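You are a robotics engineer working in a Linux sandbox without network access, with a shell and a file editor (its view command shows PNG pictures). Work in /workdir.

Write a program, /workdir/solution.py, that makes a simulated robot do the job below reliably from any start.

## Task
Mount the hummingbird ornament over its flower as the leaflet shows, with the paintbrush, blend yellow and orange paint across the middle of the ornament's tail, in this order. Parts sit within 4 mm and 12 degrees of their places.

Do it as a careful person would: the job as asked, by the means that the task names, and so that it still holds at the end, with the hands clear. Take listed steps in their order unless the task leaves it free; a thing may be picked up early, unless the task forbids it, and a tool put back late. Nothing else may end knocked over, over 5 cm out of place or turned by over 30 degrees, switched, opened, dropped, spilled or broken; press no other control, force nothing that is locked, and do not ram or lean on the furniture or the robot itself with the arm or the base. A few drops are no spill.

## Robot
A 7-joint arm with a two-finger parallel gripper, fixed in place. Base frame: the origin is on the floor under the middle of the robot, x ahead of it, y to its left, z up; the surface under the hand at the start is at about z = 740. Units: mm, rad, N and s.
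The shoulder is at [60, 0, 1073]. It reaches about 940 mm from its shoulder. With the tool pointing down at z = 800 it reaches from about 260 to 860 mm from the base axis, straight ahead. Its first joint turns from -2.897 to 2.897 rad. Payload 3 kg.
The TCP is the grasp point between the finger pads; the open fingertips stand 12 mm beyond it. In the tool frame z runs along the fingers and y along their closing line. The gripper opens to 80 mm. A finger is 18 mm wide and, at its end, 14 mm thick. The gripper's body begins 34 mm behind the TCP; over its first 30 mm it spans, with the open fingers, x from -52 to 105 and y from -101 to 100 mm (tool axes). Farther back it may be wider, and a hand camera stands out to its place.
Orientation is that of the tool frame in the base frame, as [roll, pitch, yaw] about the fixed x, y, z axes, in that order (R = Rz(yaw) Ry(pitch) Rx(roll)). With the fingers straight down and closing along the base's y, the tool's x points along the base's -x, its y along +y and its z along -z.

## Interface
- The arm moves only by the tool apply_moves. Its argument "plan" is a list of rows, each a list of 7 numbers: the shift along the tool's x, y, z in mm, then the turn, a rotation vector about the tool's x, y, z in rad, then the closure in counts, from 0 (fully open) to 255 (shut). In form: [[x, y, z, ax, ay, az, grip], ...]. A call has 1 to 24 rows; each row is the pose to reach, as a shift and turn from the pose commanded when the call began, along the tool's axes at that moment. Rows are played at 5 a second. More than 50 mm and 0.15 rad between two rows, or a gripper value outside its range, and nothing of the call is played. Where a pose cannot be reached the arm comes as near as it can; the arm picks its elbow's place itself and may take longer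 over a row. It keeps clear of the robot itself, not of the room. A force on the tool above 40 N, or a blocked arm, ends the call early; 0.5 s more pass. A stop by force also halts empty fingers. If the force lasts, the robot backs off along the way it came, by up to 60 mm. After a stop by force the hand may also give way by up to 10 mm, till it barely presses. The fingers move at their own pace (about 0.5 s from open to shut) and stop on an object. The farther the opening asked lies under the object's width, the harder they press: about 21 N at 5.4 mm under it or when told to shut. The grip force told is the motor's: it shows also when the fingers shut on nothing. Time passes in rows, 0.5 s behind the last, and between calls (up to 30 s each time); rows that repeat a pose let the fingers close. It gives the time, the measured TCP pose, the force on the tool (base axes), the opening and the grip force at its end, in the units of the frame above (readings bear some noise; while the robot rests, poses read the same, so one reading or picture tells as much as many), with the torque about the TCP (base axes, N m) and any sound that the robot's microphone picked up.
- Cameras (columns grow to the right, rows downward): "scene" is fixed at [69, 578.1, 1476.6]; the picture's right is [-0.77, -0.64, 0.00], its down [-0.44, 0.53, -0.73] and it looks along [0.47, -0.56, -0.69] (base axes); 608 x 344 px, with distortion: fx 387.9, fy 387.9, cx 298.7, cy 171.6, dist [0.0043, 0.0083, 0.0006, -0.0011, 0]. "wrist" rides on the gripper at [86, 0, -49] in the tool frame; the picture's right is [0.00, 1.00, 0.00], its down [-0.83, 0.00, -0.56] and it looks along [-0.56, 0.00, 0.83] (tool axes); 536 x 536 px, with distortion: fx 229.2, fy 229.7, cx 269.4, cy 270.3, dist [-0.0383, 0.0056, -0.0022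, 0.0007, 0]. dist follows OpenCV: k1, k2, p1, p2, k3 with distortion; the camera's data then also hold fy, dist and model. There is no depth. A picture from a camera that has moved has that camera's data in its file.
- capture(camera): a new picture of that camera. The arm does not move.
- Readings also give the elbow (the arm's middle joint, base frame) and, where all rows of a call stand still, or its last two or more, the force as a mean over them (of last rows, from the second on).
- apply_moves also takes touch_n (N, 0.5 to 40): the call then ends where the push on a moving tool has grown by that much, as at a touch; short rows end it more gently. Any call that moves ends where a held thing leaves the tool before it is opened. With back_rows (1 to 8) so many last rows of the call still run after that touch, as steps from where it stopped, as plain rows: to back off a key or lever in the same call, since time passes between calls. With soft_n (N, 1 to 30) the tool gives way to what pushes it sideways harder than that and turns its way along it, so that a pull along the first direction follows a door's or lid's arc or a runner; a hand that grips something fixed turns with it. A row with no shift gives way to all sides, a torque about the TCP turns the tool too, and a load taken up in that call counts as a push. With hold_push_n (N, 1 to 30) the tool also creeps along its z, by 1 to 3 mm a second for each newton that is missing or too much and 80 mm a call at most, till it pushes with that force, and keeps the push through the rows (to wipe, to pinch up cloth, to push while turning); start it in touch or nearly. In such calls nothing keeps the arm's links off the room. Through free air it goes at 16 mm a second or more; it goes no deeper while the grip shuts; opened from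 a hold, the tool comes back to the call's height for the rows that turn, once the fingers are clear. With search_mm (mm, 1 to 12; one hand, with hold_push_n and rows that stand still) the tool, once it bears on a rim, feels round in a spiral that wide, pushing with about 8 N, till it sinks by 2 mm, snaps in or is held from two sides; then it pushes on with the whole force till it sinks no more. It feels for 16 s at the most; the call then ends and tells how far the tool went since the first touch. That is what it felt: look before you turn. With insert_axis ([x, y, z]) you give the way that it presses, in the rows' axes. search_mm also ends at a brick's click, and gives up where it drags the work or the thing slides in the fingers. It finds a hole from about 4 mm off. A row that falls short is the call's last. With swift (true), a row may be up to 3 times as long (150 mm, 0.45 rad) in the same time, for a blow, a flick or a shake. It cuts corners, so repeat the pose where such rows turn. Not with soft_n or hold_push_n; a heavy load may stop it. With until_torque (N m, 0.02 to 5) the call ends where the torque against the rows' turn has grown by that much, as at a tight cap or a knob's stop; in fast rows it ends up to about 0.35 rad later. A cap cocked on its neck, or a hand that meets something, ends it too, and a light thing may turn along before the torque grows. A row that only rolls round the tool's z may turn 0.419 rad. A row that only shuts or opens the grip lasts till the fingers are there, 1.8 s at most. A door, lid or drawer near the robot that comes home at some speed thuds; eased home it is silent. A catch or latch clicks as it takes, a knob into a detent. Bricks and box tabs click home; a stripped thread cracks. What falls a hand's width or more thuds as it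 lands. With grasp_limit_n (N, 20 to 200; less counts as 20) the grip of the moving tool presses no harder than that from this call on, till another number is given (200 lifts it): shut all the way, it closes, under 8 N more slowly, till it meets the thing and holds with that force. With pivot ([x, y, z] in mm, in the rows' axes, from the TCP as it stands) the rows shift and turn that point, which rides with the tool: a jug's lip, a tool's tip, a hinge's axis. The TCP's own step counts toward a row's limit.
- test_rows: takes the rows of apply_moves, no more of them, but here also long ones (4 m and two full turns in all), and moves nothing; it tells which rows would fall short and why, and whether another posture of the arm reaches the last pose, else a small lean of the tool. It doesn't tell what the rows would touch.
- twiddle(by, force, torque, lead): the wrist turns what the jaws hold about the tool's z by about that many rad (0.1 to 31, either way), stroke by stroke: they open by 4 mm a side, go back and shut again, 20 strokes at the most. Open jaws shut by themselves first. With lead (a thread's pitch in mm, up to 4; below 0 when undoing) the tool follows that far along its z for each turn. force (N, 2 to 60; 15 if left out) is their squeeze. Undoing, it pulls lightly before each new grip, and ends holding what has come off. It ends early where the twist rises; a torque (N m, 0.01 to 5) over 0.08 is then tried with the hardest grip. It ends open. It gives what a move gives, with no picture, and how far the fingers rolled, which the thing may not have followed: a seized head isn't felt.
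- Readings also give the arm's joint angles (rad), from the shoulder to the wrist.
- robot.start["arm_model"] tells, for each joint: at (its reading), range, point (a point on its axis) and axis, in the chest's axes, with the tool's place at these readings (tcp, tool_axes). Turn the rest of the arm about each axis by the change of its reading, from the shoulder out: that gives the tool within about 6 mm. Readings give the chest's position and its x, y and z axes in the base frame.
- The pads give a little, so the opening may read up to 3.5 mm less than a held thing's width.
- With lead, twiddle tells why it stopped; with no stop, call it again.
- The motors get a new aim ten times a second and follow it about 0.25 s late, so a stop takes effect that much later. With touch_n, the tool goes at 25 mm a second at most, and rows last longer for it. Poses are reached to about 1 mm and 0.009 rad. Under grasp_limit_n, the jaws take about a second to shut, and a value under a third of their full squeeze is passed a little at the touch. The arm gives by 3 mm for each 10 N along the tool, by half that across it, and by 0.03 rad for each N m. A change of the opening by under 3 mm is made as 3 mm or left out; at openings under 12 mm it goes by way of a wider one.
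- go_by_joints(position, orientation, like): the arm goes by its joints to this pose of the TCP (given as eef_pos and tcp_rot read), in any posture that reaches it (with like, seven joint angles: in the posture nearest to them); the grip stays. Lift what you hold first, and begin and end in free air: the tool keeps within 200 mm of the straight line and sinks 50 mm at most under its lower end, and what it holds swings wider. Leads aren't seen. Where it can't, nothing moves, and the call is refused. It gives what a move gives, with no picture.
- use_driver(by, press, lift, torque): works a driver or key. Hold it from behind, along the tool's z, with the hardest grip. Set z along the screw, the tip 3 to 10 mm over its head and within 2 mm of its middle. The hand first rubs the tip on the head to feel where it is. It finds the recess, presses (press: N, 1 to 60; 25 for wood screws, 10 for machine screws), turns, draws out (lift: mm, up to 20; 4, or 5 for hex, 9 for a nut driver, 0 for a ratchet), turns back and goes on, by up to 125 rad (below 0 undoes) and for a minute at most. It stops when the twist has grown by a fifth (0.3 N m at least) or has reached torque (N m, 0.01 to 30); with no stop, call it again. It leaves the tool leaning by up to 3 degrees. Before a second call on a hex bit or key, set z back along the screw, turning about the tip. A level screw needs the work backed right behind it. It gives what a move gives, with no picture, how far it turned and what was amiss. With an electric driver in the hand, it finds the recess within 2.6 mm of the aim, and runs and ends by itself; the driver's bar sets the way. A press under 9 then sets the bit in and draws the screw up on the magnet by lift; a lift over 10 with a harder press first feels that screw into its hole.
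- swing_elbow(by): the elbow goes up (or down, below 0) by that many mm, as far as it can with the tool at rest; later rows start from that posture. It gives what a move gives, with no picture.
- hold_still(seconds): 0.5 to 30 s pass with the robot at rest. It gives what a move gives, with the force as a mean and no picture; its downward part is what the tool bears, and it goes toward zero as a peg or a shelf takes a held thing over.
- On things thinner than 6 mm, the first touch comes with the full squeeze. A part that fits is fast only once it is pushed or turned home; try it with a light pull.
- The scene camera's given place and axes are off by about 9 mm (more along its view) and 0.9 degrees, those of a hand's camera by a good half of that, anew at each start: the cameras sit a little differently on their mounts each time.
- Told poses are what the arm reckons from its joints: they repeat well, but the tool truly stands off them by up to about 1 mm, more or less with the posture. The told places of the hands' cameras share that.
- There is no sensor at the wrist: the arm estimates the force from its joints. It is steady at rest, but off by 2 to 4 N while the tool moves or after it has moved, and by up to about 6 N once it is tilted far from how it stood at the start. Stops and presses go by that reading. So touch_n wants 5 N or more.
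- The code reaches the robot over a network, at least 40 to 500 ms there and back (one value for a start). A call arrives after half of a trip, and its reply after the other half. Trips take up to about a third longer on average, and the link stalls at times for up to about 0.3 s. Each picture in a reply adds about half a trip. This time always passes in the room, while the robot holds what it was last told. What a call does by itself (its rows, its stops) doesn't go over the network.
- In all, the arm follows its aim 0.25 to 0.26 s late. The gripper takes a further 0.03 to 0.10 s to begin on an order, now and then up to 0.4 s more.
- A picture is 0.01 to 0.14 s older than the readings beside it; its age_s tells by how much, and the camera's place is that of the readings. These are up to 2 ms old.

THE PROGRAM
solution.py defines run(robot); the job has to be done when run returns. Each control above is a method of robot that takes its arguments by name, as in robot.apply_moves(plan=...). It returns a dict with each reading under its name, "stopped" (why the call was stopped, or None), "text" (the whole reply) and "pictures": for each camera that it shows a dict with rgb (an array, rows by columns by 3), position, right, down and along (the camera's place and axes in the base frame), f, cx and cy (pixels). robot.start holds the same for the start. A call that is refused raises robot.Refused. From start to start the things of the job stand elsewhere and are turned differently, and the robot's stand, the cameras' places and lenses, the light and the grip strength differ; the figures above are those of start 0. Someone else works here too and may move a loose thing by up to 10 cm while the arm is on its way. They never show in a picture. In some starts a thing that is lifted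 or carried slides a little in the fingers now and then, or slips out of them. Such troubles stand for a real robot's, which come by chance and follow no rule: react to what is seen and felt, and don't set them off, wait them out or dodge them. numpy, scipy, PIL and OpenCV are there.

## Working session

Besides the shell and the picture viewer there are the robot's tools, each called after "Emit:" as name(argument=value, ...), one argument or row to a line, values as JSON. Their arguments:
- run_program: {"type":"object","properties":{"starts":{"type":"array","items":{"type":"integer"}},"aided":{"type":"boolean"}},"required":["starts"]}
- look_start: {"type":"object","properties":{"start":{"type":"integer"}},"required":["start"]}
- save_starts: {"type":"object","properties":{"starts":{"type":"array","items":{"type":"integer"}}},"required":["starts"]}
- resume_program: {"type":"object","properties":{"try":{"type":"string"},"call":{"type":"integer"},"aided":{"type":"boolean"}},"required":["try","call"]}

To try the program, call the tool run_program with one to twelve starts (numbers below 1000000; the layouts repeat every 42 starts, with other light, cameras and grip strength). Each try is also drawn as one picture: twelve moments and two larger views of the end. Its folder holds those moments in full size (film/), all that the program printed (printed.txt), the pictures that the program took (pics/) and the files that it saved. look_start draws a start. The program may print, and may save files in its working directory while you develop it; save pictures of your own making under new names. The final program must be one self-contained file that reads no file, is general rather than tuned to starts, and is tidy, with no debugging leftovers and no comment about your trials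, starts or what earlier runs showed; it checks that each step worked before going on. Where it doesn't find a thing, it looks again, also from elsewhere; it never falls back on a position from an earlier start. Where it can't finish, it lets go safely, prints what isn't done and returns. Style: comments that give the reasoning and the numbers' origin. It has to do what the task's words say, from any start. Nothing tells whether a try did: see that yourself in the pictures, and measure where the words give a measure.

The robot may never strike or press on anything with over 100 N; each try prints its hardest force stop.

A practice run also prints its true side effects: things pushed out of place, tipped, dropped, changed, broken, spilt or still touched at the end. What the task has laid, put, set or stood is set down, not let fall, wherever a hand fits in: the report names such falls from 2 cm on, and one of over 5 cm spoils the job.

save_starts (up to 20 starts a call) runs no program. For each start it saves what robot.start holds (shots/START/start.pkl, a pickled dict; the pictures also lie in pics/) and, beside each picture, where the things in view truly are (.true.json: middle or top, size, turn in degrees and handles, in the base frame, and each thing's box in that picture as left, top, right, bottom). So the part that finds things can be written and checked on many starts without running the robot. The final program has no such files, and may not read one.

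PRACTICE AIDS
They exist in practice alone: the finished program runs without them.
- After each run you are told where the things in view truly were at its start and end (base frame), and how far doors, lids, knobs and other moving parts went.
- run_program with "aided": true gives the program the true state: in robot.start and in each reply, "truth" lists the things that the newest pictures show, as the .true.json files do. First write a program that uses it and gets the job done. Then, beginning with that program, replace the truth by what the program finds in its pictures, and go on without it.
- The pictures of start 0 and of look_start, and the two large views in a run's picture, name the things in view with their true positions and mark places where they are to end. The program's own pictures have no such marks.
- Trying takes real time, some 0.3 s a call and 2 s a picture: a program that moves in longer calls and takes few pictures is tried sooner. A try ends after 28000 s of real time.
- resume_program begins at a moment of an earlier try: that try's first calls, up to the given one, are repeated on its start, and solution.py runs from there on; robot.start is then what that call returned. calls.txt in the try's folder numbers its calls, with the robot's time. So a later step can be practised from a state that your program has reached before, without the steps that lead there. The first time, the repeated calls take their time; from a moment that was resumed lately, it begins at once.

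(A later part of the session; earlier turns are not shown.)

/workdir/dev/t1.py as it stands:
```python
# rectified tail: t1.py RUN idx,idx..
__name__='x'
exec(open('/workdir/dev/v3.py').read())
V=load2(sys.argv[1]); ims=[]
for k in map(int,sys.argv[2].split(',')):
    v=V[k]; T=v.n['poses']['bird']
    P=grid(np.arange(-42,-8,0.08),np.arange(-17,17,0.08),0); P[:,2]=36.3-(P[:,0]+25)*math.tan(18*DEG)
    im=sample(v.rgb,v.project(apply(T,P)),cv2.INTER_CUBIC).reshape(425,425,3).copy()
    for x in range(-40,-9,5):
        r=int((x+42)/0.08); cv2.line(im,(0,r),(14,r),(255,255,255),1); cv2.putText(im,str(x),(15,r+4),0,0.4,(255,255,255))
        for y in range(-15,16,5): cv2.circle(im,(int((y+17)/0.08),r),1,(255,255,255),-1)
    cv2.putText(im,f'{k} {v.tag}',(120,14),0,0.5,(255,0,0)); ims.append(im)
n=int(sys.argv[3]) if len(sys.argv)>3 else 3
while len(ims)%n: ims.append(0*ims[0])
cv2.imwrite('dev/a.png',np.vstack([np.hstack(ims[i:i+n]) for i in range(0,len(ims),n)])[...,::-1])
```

View /workdir/start0/pics/000_scene.png

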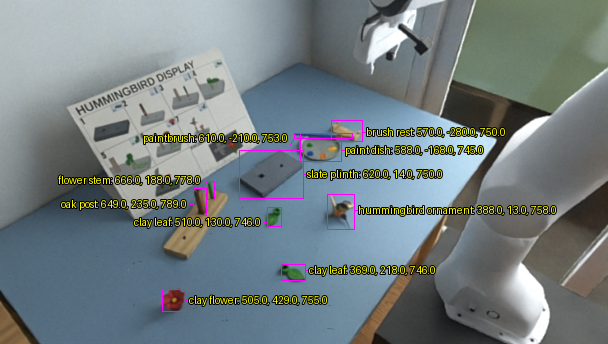

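```bash
cd /workdir; python3 dev/t1.py 018_start0 9,10,13,14,18,19 3
```

```text
(no output)
```

View /workdir/dev/a.png

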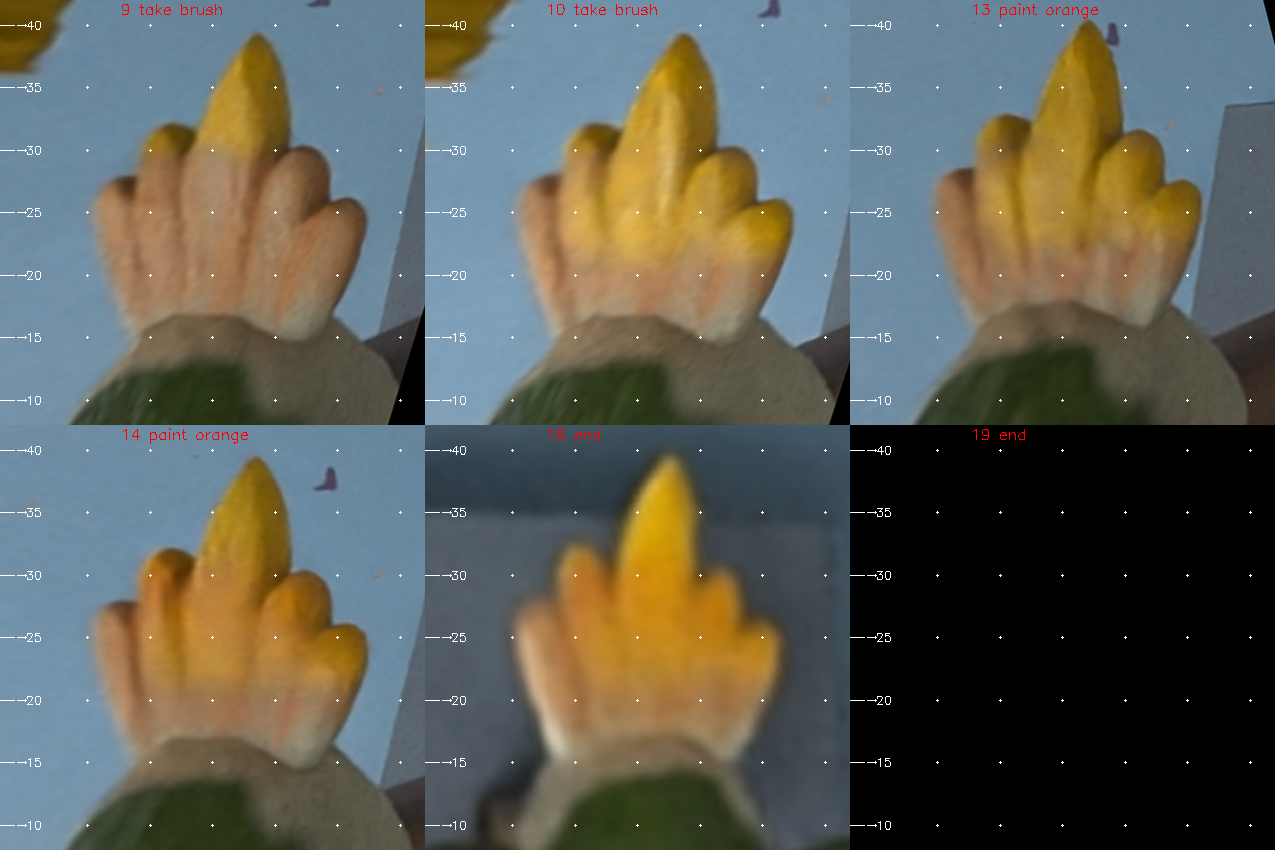

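```bash
cd /workdir; grep -n "look_at\|sight" runs/017_start0/solution.py | tail -8; tail -45 runs/017_start0/solution.py | head -60; cat dev/tr.py; cat dev/d1.py | head -20
```

```text
1905:            if not self.sight_plinth(view):
1908:            T, support = self.sight(name, views, self.seat_pose(name), (1, 1, 3, 0.05, 0.05, 0.1), 2 * np.eye(6)[:3])
2002:    job.look_at(job.scene.middle("plinth") + 60 * Z, 200, 50)
2051:wrapm(Assembler,'sight_plinth',before=lambda s,v: s.scene.poses['plinth'],after=lambda s,r,x,v: (not r or difference(x,s.scene.poses['plinth'])[0]>1.5) and print('    PLINTH',r,f6(inverse(x)@s.scene.poses['plinth'])))
2052:wrapm(Assembler,'sight',after=lambda s,r,x,n,*a: n!='plinth' and print(f'    sight {n} p{len(LOG)-1} {r[1]:.2f}',f6(inverse(s.seat_pose(n))@r[0]),terr(n,r[0]) if TAG[0][:4]=='conf' else ''))
2087:    vs=[job.look_at(tail,130,t,a) for t,a in [(10,0),(45,90)]]
2088:    T,q=job.sight('bird',vs,job.seat_pose('bird'),(0.7,0.7,1.5,0.04,0.04,0.12),[0.1*np.eye(6)[5]]); s.poses['bird']=T; print(tr('bird'))
2107:    job.look_at(tail+25*Y+25*X,100,10)
import base64,zlib
STATE=pickle.loads(zlib.decompress(base64.b64decode(b'eJy13Xt0nHWdx/GgbbksKiIXt+I6qECPQkVkoRNhJwLJVNAsMFwqF5kOk6HFthnSpBYGTDop26lEWiCkPYhYEAURoZ7jhV3QRERlgdWKCyvIwXLToiAV4YgKdJOmz+fziO/5aveczeFwcvKa3y/f5/lN5nn7Dw5MufLTD7Zs/bpoeMbQ1Gr34q7FwxPf7riga25lQVfv8JnDM8b/yY9+tf+5OS91/Cife+758ntWbViTb9n2lW/79OCq/7jnOy92bX3dJK9NFjyYet3cvW964s3nrd/6Ov1U3+Se2zLx9Wq+bUVm60+avM4LNk9+09U1NK26YP6i3nka9vLv//bwrscuH9/z1c+vfPy6a1JDDBYf2rDprL23DbuVr00WpF93UO8xt6+orP3bw77tzD9M3/dL2zHs1NKC7rM/kcyae3D6+2afsvemfO63O/75+d3feW161j917/fIU1dPzjrJ1yULnk69rrr/rq88cOvqeNZXxmd9x9bvtmPWKeX5i3Vbc889M/dtz96wPD/6tW+8/ZAbXvpgaoR66ejrv9C7+9atc5M8K1lwsV83Vn74vEz25TP+H94DU3q6Fvvt+tyWW788Mv+yfG7Zs2+ZOnJX+m247KfnXn3yOT+avKuTfLcXeNTzljz1lWOXPh+PuuX/MurUUk+fb+vor9e13DvntrF87rHv7POtPz1xUz532Z3/+M6WHxfG3wE7VxaX531hctbHvp1p7b/n2+MLrq3d9cens/ncii+vu+HPD72aHzt3vxktsx7Zb/L2X3nKTSs/dOkB+TvaNOurs66Zlhsdn/WSb++875t+uj23dfwzwbd11V2X9X72qvUTO255/drrb8/n5h47Z5dd9t5tfNRLF3zjkamd2/6wtrzulUt7dxlf8P2eR364ZnzBh69+5dlbr38u3zb7e9/74X73L50c9dhbfj502Oa35UfnHjx30++++5OJ2/qn9Qe8OPEO+ODEH9YXt2fUxb1dCz3qU5+pvLX9jROjjjxT+fyn8qPLb7zu0qM+vmJ81Ol3rb/6jOXbRn1l5MQTv3J2fnT1u/Z6ZPXvl4x/GPzysO/80xsOyo8dXD314ReOOHbydVe86Q1nffyImfnc8t3O2mXVTZ+d2Pjg3adsXJGMum47Rt1lQfcnu3oyEx+yf/mhtfFnyYdWIf1BMP3uex776YHpD63V2xY8vn/qLXvwu2/4wZJD7ozfsj8YH/j2M++d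PmfZ9gzcV62+duDJQfqST8890wNnfnnxzad/dPKQJ/mRZMHa1MDvX7vh6Ja+gXjgR/NtjXcd+tQp187cnkdCZestfs0j4SPJ3R1MD7vXXrW7970gfXc/myy4Pz1sfe4Lt23eKR721/m2lf9w9Pp3zPvY9rxzS/N7yn/X02vVzVfOGt35bz69Zt/73hlDK/7lb37MrrzkzOEHpjzz94/aN7Tjwu6+Rb1dW8edd8C8g+Z9YF52Xm5e+/hVzOtaUB7uHJpyTs/8qh4aT77li+tfvvij+dHHd7r/czOHDxr/mDtk2obvvm9JfuyY0/qzJ1z2z5PvkquO/8GNY/PH/w6fWnP4Ode96dX86K+u+tb8vpV75tsOvTe78g8nTL5Lcpt+9fnB9sNeyuceHbju6N/8blV+9OH3HHnqKXs/k29r/dw13V964Jjt+STu6unp7vEDbst5N7cdPjs/Wrv8R/c+s+dR+dzg+R/442k//vr4ZRy/6KSvFeZMzlB7/ol3v/nk704sWPifD978/fzo4B3rbtl1y+fybdN+87vOy+/smTyhwVP+Z81zL04f3+bRj+7yzftumViQ+6+jXvhFfmzKonuuefX0Q7bnTdLbvUBvktxRX585+40/axl/GCx55r0Da+8Yfzy8ctr0RdNeyLedPHjGwrO/dW7Xtkva8vZVT++Rz33k3w988spDxxe8/6U33D77rvGtH5ry1QeOPH3J5OvyVzy/w2FtLRPbfCy/zxsfzufGN77w4dm758dm177xy71u/fL23NbeuaUFXcmsbZeum3zF2LKDJ1/xFz9tG1yf+un8FvrpOWPbfnrCAPw0GeEvd9Bv6xraqTJ/aW/feCBopBMHtm1Yr277Zu27U3vMTnhZ8ovX7pPiOcmQyzYkvEeKj024vjnhnVL8rwkPiNPzf0yjJZuveSnFrdp8VsLPpFdr85cSfjLFJySbD65N+JEUf0irNyW8IcUf12gHJ3w3jTY4I+GxFBeS1QPHJ/z19ORtfzXazSneX/d8XcLXp0cbS1i/e22KdaCDurDVKe7QdSdDrGmkuKh7vjHhC1O8j/i2hHvpwrz5ghSfnPx0+VsTLqb4PRpNv3tOiudmkutObsCa41PsIxEfk+Ljk9/dr/faESk+M1k0uDrhQ82jm3XdyTdrZqRW690ysC7hTIo7E16u2/LWFB+h656d8K7p604W1ZNt1kxJ8Tt13ck7deTlFJ+i607+BEc2p3hOct3Lk21GNqV4j+Sny5LRRjamuJhc7rLkfT7y3yk+Ohl4MPkLHbkvxR/WXdst4btSfJZWJ+/zkdtotPrShNOfo6frpiYfeyM3priQ8PKdEr46xYdp9d0JD6evO7mpda0eSnE2WT04J+GBFJ+YrNZfycjSFJ+m1bqwaopnJrxMo5VTfEaypz4dRs5I8Ud0U9clfFKK87ru5O97ZDZtXm8k3JbiI5PV9eRzbWRWik9Ofrc+ckcOTPFJyeY+7/SD6hhdd/IXOsIPqo0J70bXXdd1px9Ux48lq9cn3JLiS7f97YwtS7ZJ/09hs55ETbgacv9YyJ9aH/JF60K+cHXItXi0C4ohn398yEvbQv5kJuQlu4Xc1xLy4s0h92wI+byxkKvxkXTH170wnvzcjSHPi0errAu5XAy5FE9ezIR8Rnxhpw6EXIh/d2e8eXu8eTZenQnZz1rm1pg7YlYlMBdiPnUsZH1yMxdjLhVDLsejVeLR5m0M+RPxXVuYCbk7nrwaj3Ze+OnQ1hNP3htP3hd+rrUtiS/skweHvDT8RG47P74tF4RPg7baQMgXrgv5ovBDs+1TYyH3x0cysDTkZS0xN0KuxyemtGBW1jTh+Fni8thE7PJgrobs8kB2eSC7PJBdHsi1eDSXB7LLA9nlgezyQHZ5ILs8kF0eyC4PZJcHcjU+EpcHsssD2eWB7PJAdnkguzyQS/HkLg9klweyywPZ5YHcGW/eHm+ejVdnQk6VB3JrzB0xuzyQCzG7PJBdHsjFmF0eyOV4tEo8mssD2eWB7PJAdnkguzyQXR7ILg9klweyywPZ5YHs8kB2eSC7PJBdHsguD2SXB7LLA9nlgdwfH4nLA9nlwdwIuR6fmMsD2eXBHD9LVB6N9cQqjyZcDVnlwazyYFZ5MKs8mGvxaCoPZpUHs8qDWeXBrPJgVnkwqzyYVR7MKg9mlQezyoNZ5cGs8mBWeTCrPJhVHsyleHKVB7PKg1nlwazyYO6MN2+PN8/GqzMhuzyYW2PuiFnlwVyIWeXBrPJgLsas8mAux6NV4tFUHswqD2aVB7PKg1nlwazyYFZ5MKs8mFUezCoPZpUHs8qDWeXBrPJgVnkwqzyYVR7MKg/m/vhIVB7MKo8m3AhZ5dGE4+tWeTTh+Fmi8li5lFjl0YSrIas8mFUe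zCoPZpUHcy0eTeXBrPJgVnkwqzyYVR7MKg9mlQezyoNZ5cFcjY9E5cGs8mBWeTCrPJhVHswqD+ZSPLnKg1nlwazyYFZ5MHfGm7fHm2fj1ZmQXR7MrTF3xKzyYC7ErPJgVnkwF2NWeTCX49Eq8WgqD2aVB7PKg1nlwazyYFZ5MKs8mFUezCoPZpUHs8qDWeXBrPJgVnkwqzyYVR7MKg9mlQdzf3wkKg9mlUcTboRcj09M5cGs8mjC8bNE5fHpNmKVRxOuhqzyYFZ5MKs8mFUezLV4NJUHs8qDWeXBrPJgVnkwqzyYVR7MKg9mlQdzNT4SlQezyoNZ5cGs8mBWeTCrPJhL8eQqD2aVB7PKg1nlwazyYFZ5MGfj1ZmQXR7MrTF3xKzyYC7ErPJgVnkwF2NWeTCX49Eq8WgqD2aVB7PKg1nlwazyYFZ5MKs8mFUezCoPZpUHs8qDWeXBrPJgVnkwqzyYVR7MKg9mlQdzf3wkKg9mlUcTboRcj09M5cGs8mjC8bNE5XHJTsQqjyZcDVnlwazyYFZ5MKs8mGvxaCoPZpUHs8qDWeXBrPJgVnkwqzyYVR7MKg/manwkKg9mlQezyoNZ5cGs8mBWeTCX4slVHswqD2aVB7PKg7kz3rw93jwbr86E7PJgbo25I2aVB3MhZpUHs8qDuRizyoO5HI9WiUdTeTCrPJhVHswqD2aVB7PKg1nlwazyYFZ5MKs8mFUezCoPZpUHs8qDWeXBrPJgVnkwqzyY++MjUXkwqzyacCPkenxiKg9mlUcTjp8lLo8NxC4P5mrILg9klweyywPZ5YFci0dzeSC7PJBdHsguD2SXB7LLA9nlgezyQHZ5ILs8kF0eyC4PZJcHsssD2eWB7PJALsWTuzyQXR7ILg9klwdyZ7x5e7x5Nl6dCTlVHsitMXfE7PJALsTs8kB2eSAXY3Z5IJfj0SrxaC4PZJcHsssD2eWB7PJAdnkguzyQXR7ILg9klweyywPZ5YHs8kB2eSC7PJBdHsguD2SXB3J/fCQuD2SXB3MjZJcHc3zdLg/m+Fmi8hhaS6zyaMLVkFUezCoPZpUHs8qDuRaPpvJgVnkwqzyYVR7MKg9mlQezyoNZ5cGs8mCuxkei8mBWeTCrPJhVHswqD2aVB3MpnlzlwazyYFZ5MKs8mDvjzdvjzbPx6kzILg/m1pg7YlZ5MBdiVnkwqzyYizGrPJjL8WiVeDSVB7PKg1nlwazyYFZ5MKs8mFUezCoPZpUHs8qDWeXBrPJgVnkwqzyYVR7MKg9mlQezyoO5Pz4SlQezyqMJN0Kuxyem8mBWeTTh+Fmi8vhMkVjl0YSrIas8mFUezCoPZpUHcy0eTeXBrPJgVnkwqzyYVR7MKg9mlQezyoNZ5cFcjY9E5cGs8mBWeTCrPJhVHswqD+ZSPLnKg1nlwazyYFZ5MKs8mFUezNl4dSZklwdza8wdMas8mAsxqzyYVR7MxZhVHszleLRKPJrKg1nlwazyYFZ5MKs8mFUezCoPZpUHs8qDWeXBrPJgVnkwqzyYVR7MKg9mlQezyoNZ5cHcHx+JyoNZ5dGEGyHX4xNTeTCrPJpw/CxReVw6g1jl0YSrIas8mFUezCoPZpUHcy0eTeXBrPJgVnkwqzyYVR7MKg9mlQezyoNZ5cFcjY9E5cGs8mBWeTCrPJhVHswqD+ZSPLnKg1nlwazyYFZ5MHfGm7fHm2fj1ZmQXR7MrTF3xKzyYC7ErPJgVnkwF2NWeTCX49Eq8WgqD2aVB7PKg1nlwazyYFZ5MKs8mFUezCoPZpUHs8qDWeXBrPJgVnkwqzyYVR7MKg9mlQdzf3wkKg9mlUcTboRcj09M5cGs8mjC8bPE5bGZ2OXBXA3Z5YHs8kB2eSC7PJBr8WguD2SXB7LLA9nlgezyQHZ5ILs8kF0eyC4PZJcHsssD2eWB7PJAdnkguzyQXR7IpXhylweyywPZ5YHs8kDujDdvjzfPxqszIafKA7k15o6YXR7IhZhdHsguD+RizC4P5HI8WiUezeWB7PJAdnkguzyQXR7ILg9klweyywPZ5YHs8kB2eSC7PJBdHsguD2SXB7LLA9nlgezyQO6Pj8TlgezyYG6E7PJgjq/b5cEcP0tUHqtuI1Z5NOFqyCoPZpUHs8qDWeXBXItHU3kwqzyYVR7MKg9mlQezyoNZ5cGs8mBWeTBX4yNReTCrPJhVHswqD2aVB7PKg7kUT67yYFZ5MKs8mFUezJ3x5u3x5tl4dSZklwdza8wdMas8mAsxqzyYVR7MxZhVHszleLRKPJrKg1nlwazyYFZ5MKs8mFUezCoPZpUHs8qDWeXBrPJgVnkwqzyYVR7MKg9mlQezyoNZ5cHcHx+JyoNZ5dGEGyHX4xNTeTCrPJpw/CxReaxuI1Z5NOFqyCoP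ZpUHs8qDWeXBXItHU3kwqzyYVR7MKg9mlQezyoNZ5cGs8mBWeTBX4yNReTCrPJhVHswqD2aVB7PKg7kUT67yYFZ5MKs8mFUezCoPZpUHczZenQnZ5cHcGnNHzCoP5kLMKg9mlQdzMWaVB3M5Hq0Sj6byYFZ5MKs8mFUezCoPZpUHs8qDWeXBrPJgVnkwqzyYVR7MKg9mlQezyoNZ5cGs8mBWeTD3x0ei8mBWeTThRsj1+MRUHswqjyYcP0tcHtcTuzyYqyG7PJBdHsguD2SXB3ItHs3lgezyQHZ5ILs8kF0eyC4PZJcHsssD2eWBXI2PxOWB7PJAdnkguzyQXR7ILg/kUjy5ywPZ5YHs8kB2eSB3vnbzrhnN2gPXZ1+7vll7EKfaA7k15o6Y3R7IhZjdHshuD+RizG4P5HI8WiUeze2B7PZAdnsguz2Q3R7Ibg9ktwey2wPZ7YHs9kB2eyC7PZDdHshuD2S3B7LbA9ntgez2QO6Pj8Ttgez2YG6EXI9PzO2B7PZgjp8mao/L8D/4ofZowtWQ1R7Mag9mtQez2oO5Fo+m9mBWezCrPZjVHsxqD2a1B7Pag1ntwaz2YK7GR6L2YFZ7MKs9mNUezGoPZrUHcymeXO3BrPZgVnswqz2YO+PN2+PNs/HqTMguD+bWmDtiVnkwF2JWeTCrPJiLMas8mMvxaJV4NJUHs8qDWeXBrPJgVnkwqzyYVR7MKg9mlQezyoNZ5cGs8mBWeTCrPJhVHswqD2aVB7PKg7k/PhKVB7PKowk3Qq7HJ6byYFZ5NOH4WeLyWEDs8mCuhuzyQHZ5ILs8kF0eyLV4NJcHsssD2eWB7PJAdnkguzyQXR7ILg9klwdyNT4SlweyywPZ5YHs8kB2eSC7PJBL8eQuD2SXB7LLA9nlgdwZb94eb56NV2dCTpUHcmvMHTG7PJALMbs8kF0eyMWYXR7I5Xi0SjyaywPZ5YHs8kB2eSC7PJBdHsguD2SXB7LLA9nlgezyQHZ5ILs8kF0eyC4PZJcHsssD2eWB3B8ficsD2eXB3Ai5Hp+YywPZ5cEcP0tcHhuIXR7M1ZBdHsguD2SXB7LLA7kWj+byQHZ5ILs8kF0eyC4PZJcHsssD2eWB7PJAdnkguzyQXR7ILg9klweyywPZ5YFciid3eSC7PJBdHsguD+TOePP2ePNsvDoTcqo8kFtj7ojZ5YFciNnlgezyQC7G7PJALsejVeLRXB7ILg9klweyywPZ5YHs8kB2eSC7PJBdHsguD2SXB7LLA9nlgezyQHZ5ILs8kF0eyC4P5P74SFweyC4P5kbILg/m+LpdHszxs0TlcfmhxCqPJlwNWeXBrPJgVnkwqzyYa/FoKg9mlQezyoNZ5cGs8mBWeTCrPJhVHswqD+ZqfCQqD2aVB7PKg1nlwazyYFZ5MJfiyVUezCoPZpUHs8qDuTPevD3ePBuvzoTs8mBujbkjZpUHcyFmlQezyoO5GLPKg7kcj1aJR1N5MKs8mFUezCoPZpUHs8qDWeXBrPJgVnkwqzyYVR7MKg9mlQezyoNZ5cGs8mBWeTCrPJj74yNReTCrPJpwI+R6fGIqD2aVRxOOnyUuD/yPnLo8mKshuzyQXR7ILg9klwdyLR7N5YHs8kB2eSC7PJBdHsguD2SXB7LLA9nlgVyNj8TlgezyQHZ5ILs8kF0eyC4P5FI8ucsD2eWB7PJAdnkgd8abt8ebZ+PVmZBT5YHcGnNHzC4P5ELMLg9klwdyMWaXB3I5Hq0Sj+byQHZ5ILs8kF0eyC4PZJcHsssD2eWB7PJAdnkguzyQXR7ILg9klweyywPZ5YHs8kB2eSD3x0fi8kB2eTA3Qq7HJ+byQHZ5MMfPEpfHy8QuD+ZqyC4PZJcHsssD2eWBXItHc3kguzyQXR7ILg9klweyywPZ5YHs8kB2eSBX4yNxeSC7PJBdHsguD2SXB7LLA7kUT+7yQHZ5ILs8kF0eyJ3x5u3x5tl4dSbkVHkgt8bcEbPLA7kQs8sD2eWBXIzZ5YFcjkerxKO5PJBdHsguD2SXB7LLA9nlgezyQHZ5ILs8kF0eyC4PZJcHsssD2eWB7PJAdnkguzyQXR7I/fGRuDyQXR7MjZDr8Ym5PJBdHszxs0TlcUWRWOXRhKshqzyYVR7MKg9mlQdzLR5N5cGs8mBWeTCrPJhVHswqD2aVB7PKg1nlwazyYFZ5MKs8mFUezCoPZpUHs8qDuRRPrvJgVnkwqzyYVR7MKg9mlQdzNl6dCdnlwdwac0fMKg/mQswqD2aVB3MxZpUHczkerRKPpvJgVnkwqzyYVR7MKg9mlQezyoNZ5cGs8mBWeTCrPJhVHswqD2aVB7PKg1nlwazyYFZ5MPfHR6LyYFZ5NOFGyCqPJhxft8qjCcfPEpfHXcQuD+Zq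yC4PZJcHsssD2eWBXItHc3kguzyQXR7ILg9klweyywPZ5YHs8kB2eSBX4yNxeSC7PJBdHsguD2SXB7LLA7kUT+7yQHZ5ILs8kF0eyJ3x5u3x5tl4dSbkVHkgt8bcEbPLA7kQs8sD2eWBXIzZ5YFcjkerxKO5PJBdHsguD2SXB7LLA9nlgezyQHZ5ILs8kF0eyC4PZJcHsssD2eWB7PJAdnkguzyQXR7I/fGRuDyQXR7MjZDr8Ym5PJBdHszxs0TlMYz/xy4qjyZcDVnlwazyYFZ5MKs8mGvxaCoPZpUHs8qDWeXBrPJgVnkwqzyYVR7MKg/manwkKg9mlQezyoNZ5cGs8mBWeTCX4slVHswqD2aVB7PKg7kz3rw93jwbr86E7PJgbo25I2aVB3MhZpUHs8qDuRizyoO5HI9WiUdTeTCrPJhVHswqD2aVB7PKg1nlwazyYFZ5MKs8mFUezCoPZpUHs8qDWeXBrPJgVnkwqzyY++MjUXkwqzyacCPkenxiKg9mlUcTfu1t6Rqadnb3gu6+nuGJF47e9/ydWz1354u7Tb5wj4GxiXvVNTS1a2lvz9zhi4aHpp7TM3dxdXjG0F6L+hZWz5951tndPV0zF/Yt6J0/t6dn7vnDQ7ue1dN1dveixb09fWf3Dl8xvmTrK4eHdlxUnnzJFcPHtVw8fPQOpeEVwycOzzhuh+OmHDfl34bPfWlaS8vQ1HLv+dWuiXWvq8waXtmYfMnrh3Y4Yrizs/PYLeNfW/91XEvvcGnl0QNv2fmJ3DcvezKXeejAve678aTR4fsfPn3R4Kbc4xfscUt+393adrpp2rPP9j4+euDYL/a6Y8+nRn//wK8rV/3q0dwEP7bL4WO/v7flJ0/vuzF3/UEH3Hnk7ptGb7jj0fXTD/j56P6jc56/5MjZbS3h1+bc8PgYx73+uN3zyY/0Te/w4r6Z/wvONZAF')))
def restored(cls,robot):
    S=STATE; robot.start=dict(robot.start); robot.start['pictures']={'wrist':robot.r.capture(camera='wrist')['pictures']['wrist'],'scene':{'position':(69,578,1476)}}
    job=cls(robot); s,m=job.scene,job.arm.mount
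    s.poses={k:np.array(T) for k,T in S['poses'].items()}; s.mounted=S['mounted']; s.table=ConvexHull(S['table']); s.fixtures=np.array(S['fixtures'])
    m.error,m.told,m.calibrated,m.table_colour=np.array(S['error']),np.array(S['told']),True,np.array(S['colour'])
    job.arm.closure=255 if S['held'] else int(round(255*(1-min(80,job.arm.gap)/80)))
    if S['held']: job.held,job.grip=S['held'],np.array(S['grip'])
    if S['extra']:
        for k,x in S['extra'].items(): setattr(job,k,Grasp(*x) if k=='grasp' and x else x)
    return job

def tr(name):
    return [(t['centre'],t['yaw'],t['tilt']) for t in LOG[-1]['truth'] if t['name']==TN[name]]
def tipinfo(job,v,face):
    g,q=HeldBrush(v,BRUSH,job.grip,[]).fit(); B=v.tool@g
    return f"p{len(LOG)-1} q{q:.2f} tip in tool {apply(g,BRUSH_TIP)[[0,2]].round(1)} tip over face {apply(inverse(face)@B,BRUSH_TIP).round(1)} F{job.arm.force} dish{tr('dish')} bird{tr('bird')}"
def peek(job,face,att,txt):
    T=job.brush_at(face,att); side=max((shift(z=12)@T@shift(y=s) for s in (18,-18)),key=job.room())
    job.arm.slide(shift(z=8)@job.arm.pose,4); job.arm.slide(side,6); v=job.look(); print(txt,tipinfo(job,v,face)); return v
def _run(robot):
    job=restored(Painter,robot); s=job.scene; arm=job.arm
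    tag('bird'); tail=apply(s.poses['bird'],(-15,0,36))
    vs=[job.look_at(tail,130,t,a) for t,a in [(10,0),(45,90)]]
    T,q=job.sight('bird',vs,job.seat_pose('bird'),(0.7,0.7,1.5,0.04,0.04,0.12),[0.1*np.eye(6)[5]]); s.poses['bird']=T; print(tr('bird'))
    job.find('dish'); job.fetch('brush',lambda g:0.0)
    colour='blue'; tag('dip '+colour); face=s.poses['dish']@shift(*PAINTS[colour],DISH_FLOOR)
    att=job.hover_over(face); print('attitude',att[:3,0]); job.check_grip(job.look())
    arm.slide(job.brush_at(face,att,(0,0),-6),6)
    for d in (0,2,3.5,5,6.5,8,-6):
        arm.slide(job.brush_at(face,att,(0,0),d),1.5); v=job.look(); print('depth',d,tipinfo(job,v,face))
    arm.slide(shift(z=20)@arm.pose,6); job.check_grip(job.look())
    tag('paint '+colour); face=s.poses['bird']@TAIL_FACE
    att=job.hover_over(face); print('attitude',att[:3,0],'bird x',face[:3,0]); job.check_grip(job.look())
    peek(job,face,att,'before')
    arm.slide(job.brush_at(face,att,(0,0),-6),6)
    for d in (2,4,6,7.5):
        arm.slide(job.brush_at(face,att,(0,0),d),1.5); v=job.look(); print('depth',d,tipinfo(job,v,face))
    peek(job,face,att,'dab')
    job.stroke(face,att,[(-3,-6),(3,-6)],8.5); v=peek(job,face,att,'stroke')
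    job.stroke(face,att,[(-3,6),(3,6)],9.5); v=peek(job,face,att,'stroke')
    job.check_grip(v)
    arm.slide(shift(z=30)@arm.pose,6)
    job.look_at(tail+25*Y+25*X,100,10)
import json,pickle,numpy as np,sys
from scipy.spatial.transform import Rotation as Ro
def things(i):
    out=[]
    for c in ('scene','wrist'):
        for t in json.load(open(f'shots/{i}/pics/000_{c}.true.json'))['things']:
            if not any(o['name']==t['name'] and o['centre']==t['centre'] for o in out): out.append(t)
    return out
if __name__=='__main__':
  for i in range(44):
    d=pickle.load(open(f'shots/{i}/start.pkl','rb'))
    R=Ro.from_euler('xyz',d['tcp_rot']).as_matrix()
    w=d['pictures']['wrist']
    s=f"{i:2d} tcp{np.round(d['eef_pos']).astype(int).tolist()} yaw{d['tcp_rot'][2]:.2f} cam{np.round(R.T@(w['position']-np.array(d['eef_pos']))).astype(int).tolist()} al{np.round(R.T@w['along'],2).tolist()} f{w['f']:.0f} sh{d['chest position'][2]:.0f} {w['rgb'].shape[:2]}"
    print(s)
exec(open('/workdir/dev/ld.py').read())
TN={'leaflet':'leaflet','plinth':'slate plinth','block':'drying block','post':'oak post','stem':'flower stem','dish':'paint dish','rest':'brush rest','brush':'paintbrush','flower':'clay flower','lower leaf':'clay leaf','upper leaf':'clay leaf','bird':'hummingbird ornament'}
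def err(V,name,T):
    ts=[t for v in V for t in v.truth or [] if t['name']==TN[name]]
    if not ts or T is None: return '-'
    c=apply(T,SHAPES[name].middle); t=min(ts,key=lambda t:np.linalg.norm(c-t['centre']))
    return f"{np.linalg.norm(c-t['centre']):.0f}mm/{wrap(heading(T[:3,0])-t['yaw']*DEG)/DEG:.0f}d/t{math.acos(min(1,T[2,2]))/DEG:.0f}:{t['tilt']}"
def drawall(v,S,s=1.0): return draw(v,S.known(),c=(268,268),r=268,s=s)
if __name__=='__main__':
  ims=[]
  for run in sys.argv[1:]:
    for cal in (0,1):
        V=calrun(run,False) if cal else loadlog('runs/'+run)
        W=[v for v in V if v.tag=='survey' or (cal and v.tag=='plinth')]
        S=Scene(); Q={}; note=S.note; t0=time.time()
        def n(name,T,q): Q[name]=q; note(name,T,q)
        S.note=n; S.chart(W)
        print(run,cal,f'{time.time()-t0:.0f}s',' '.join(f"{k}:{Q.get(k,0):.2f},{err(V,k,S.poses.get(k))}" for k in SHAPES))
    E=Evidence(W); ims.append(drawall(E.best_views(S.middle('plinth'),400)[0] if 0 else [v for v in V if v.tag=='survey'][-3],S))
  mont(ims,'dev/a.png',3,1)
```

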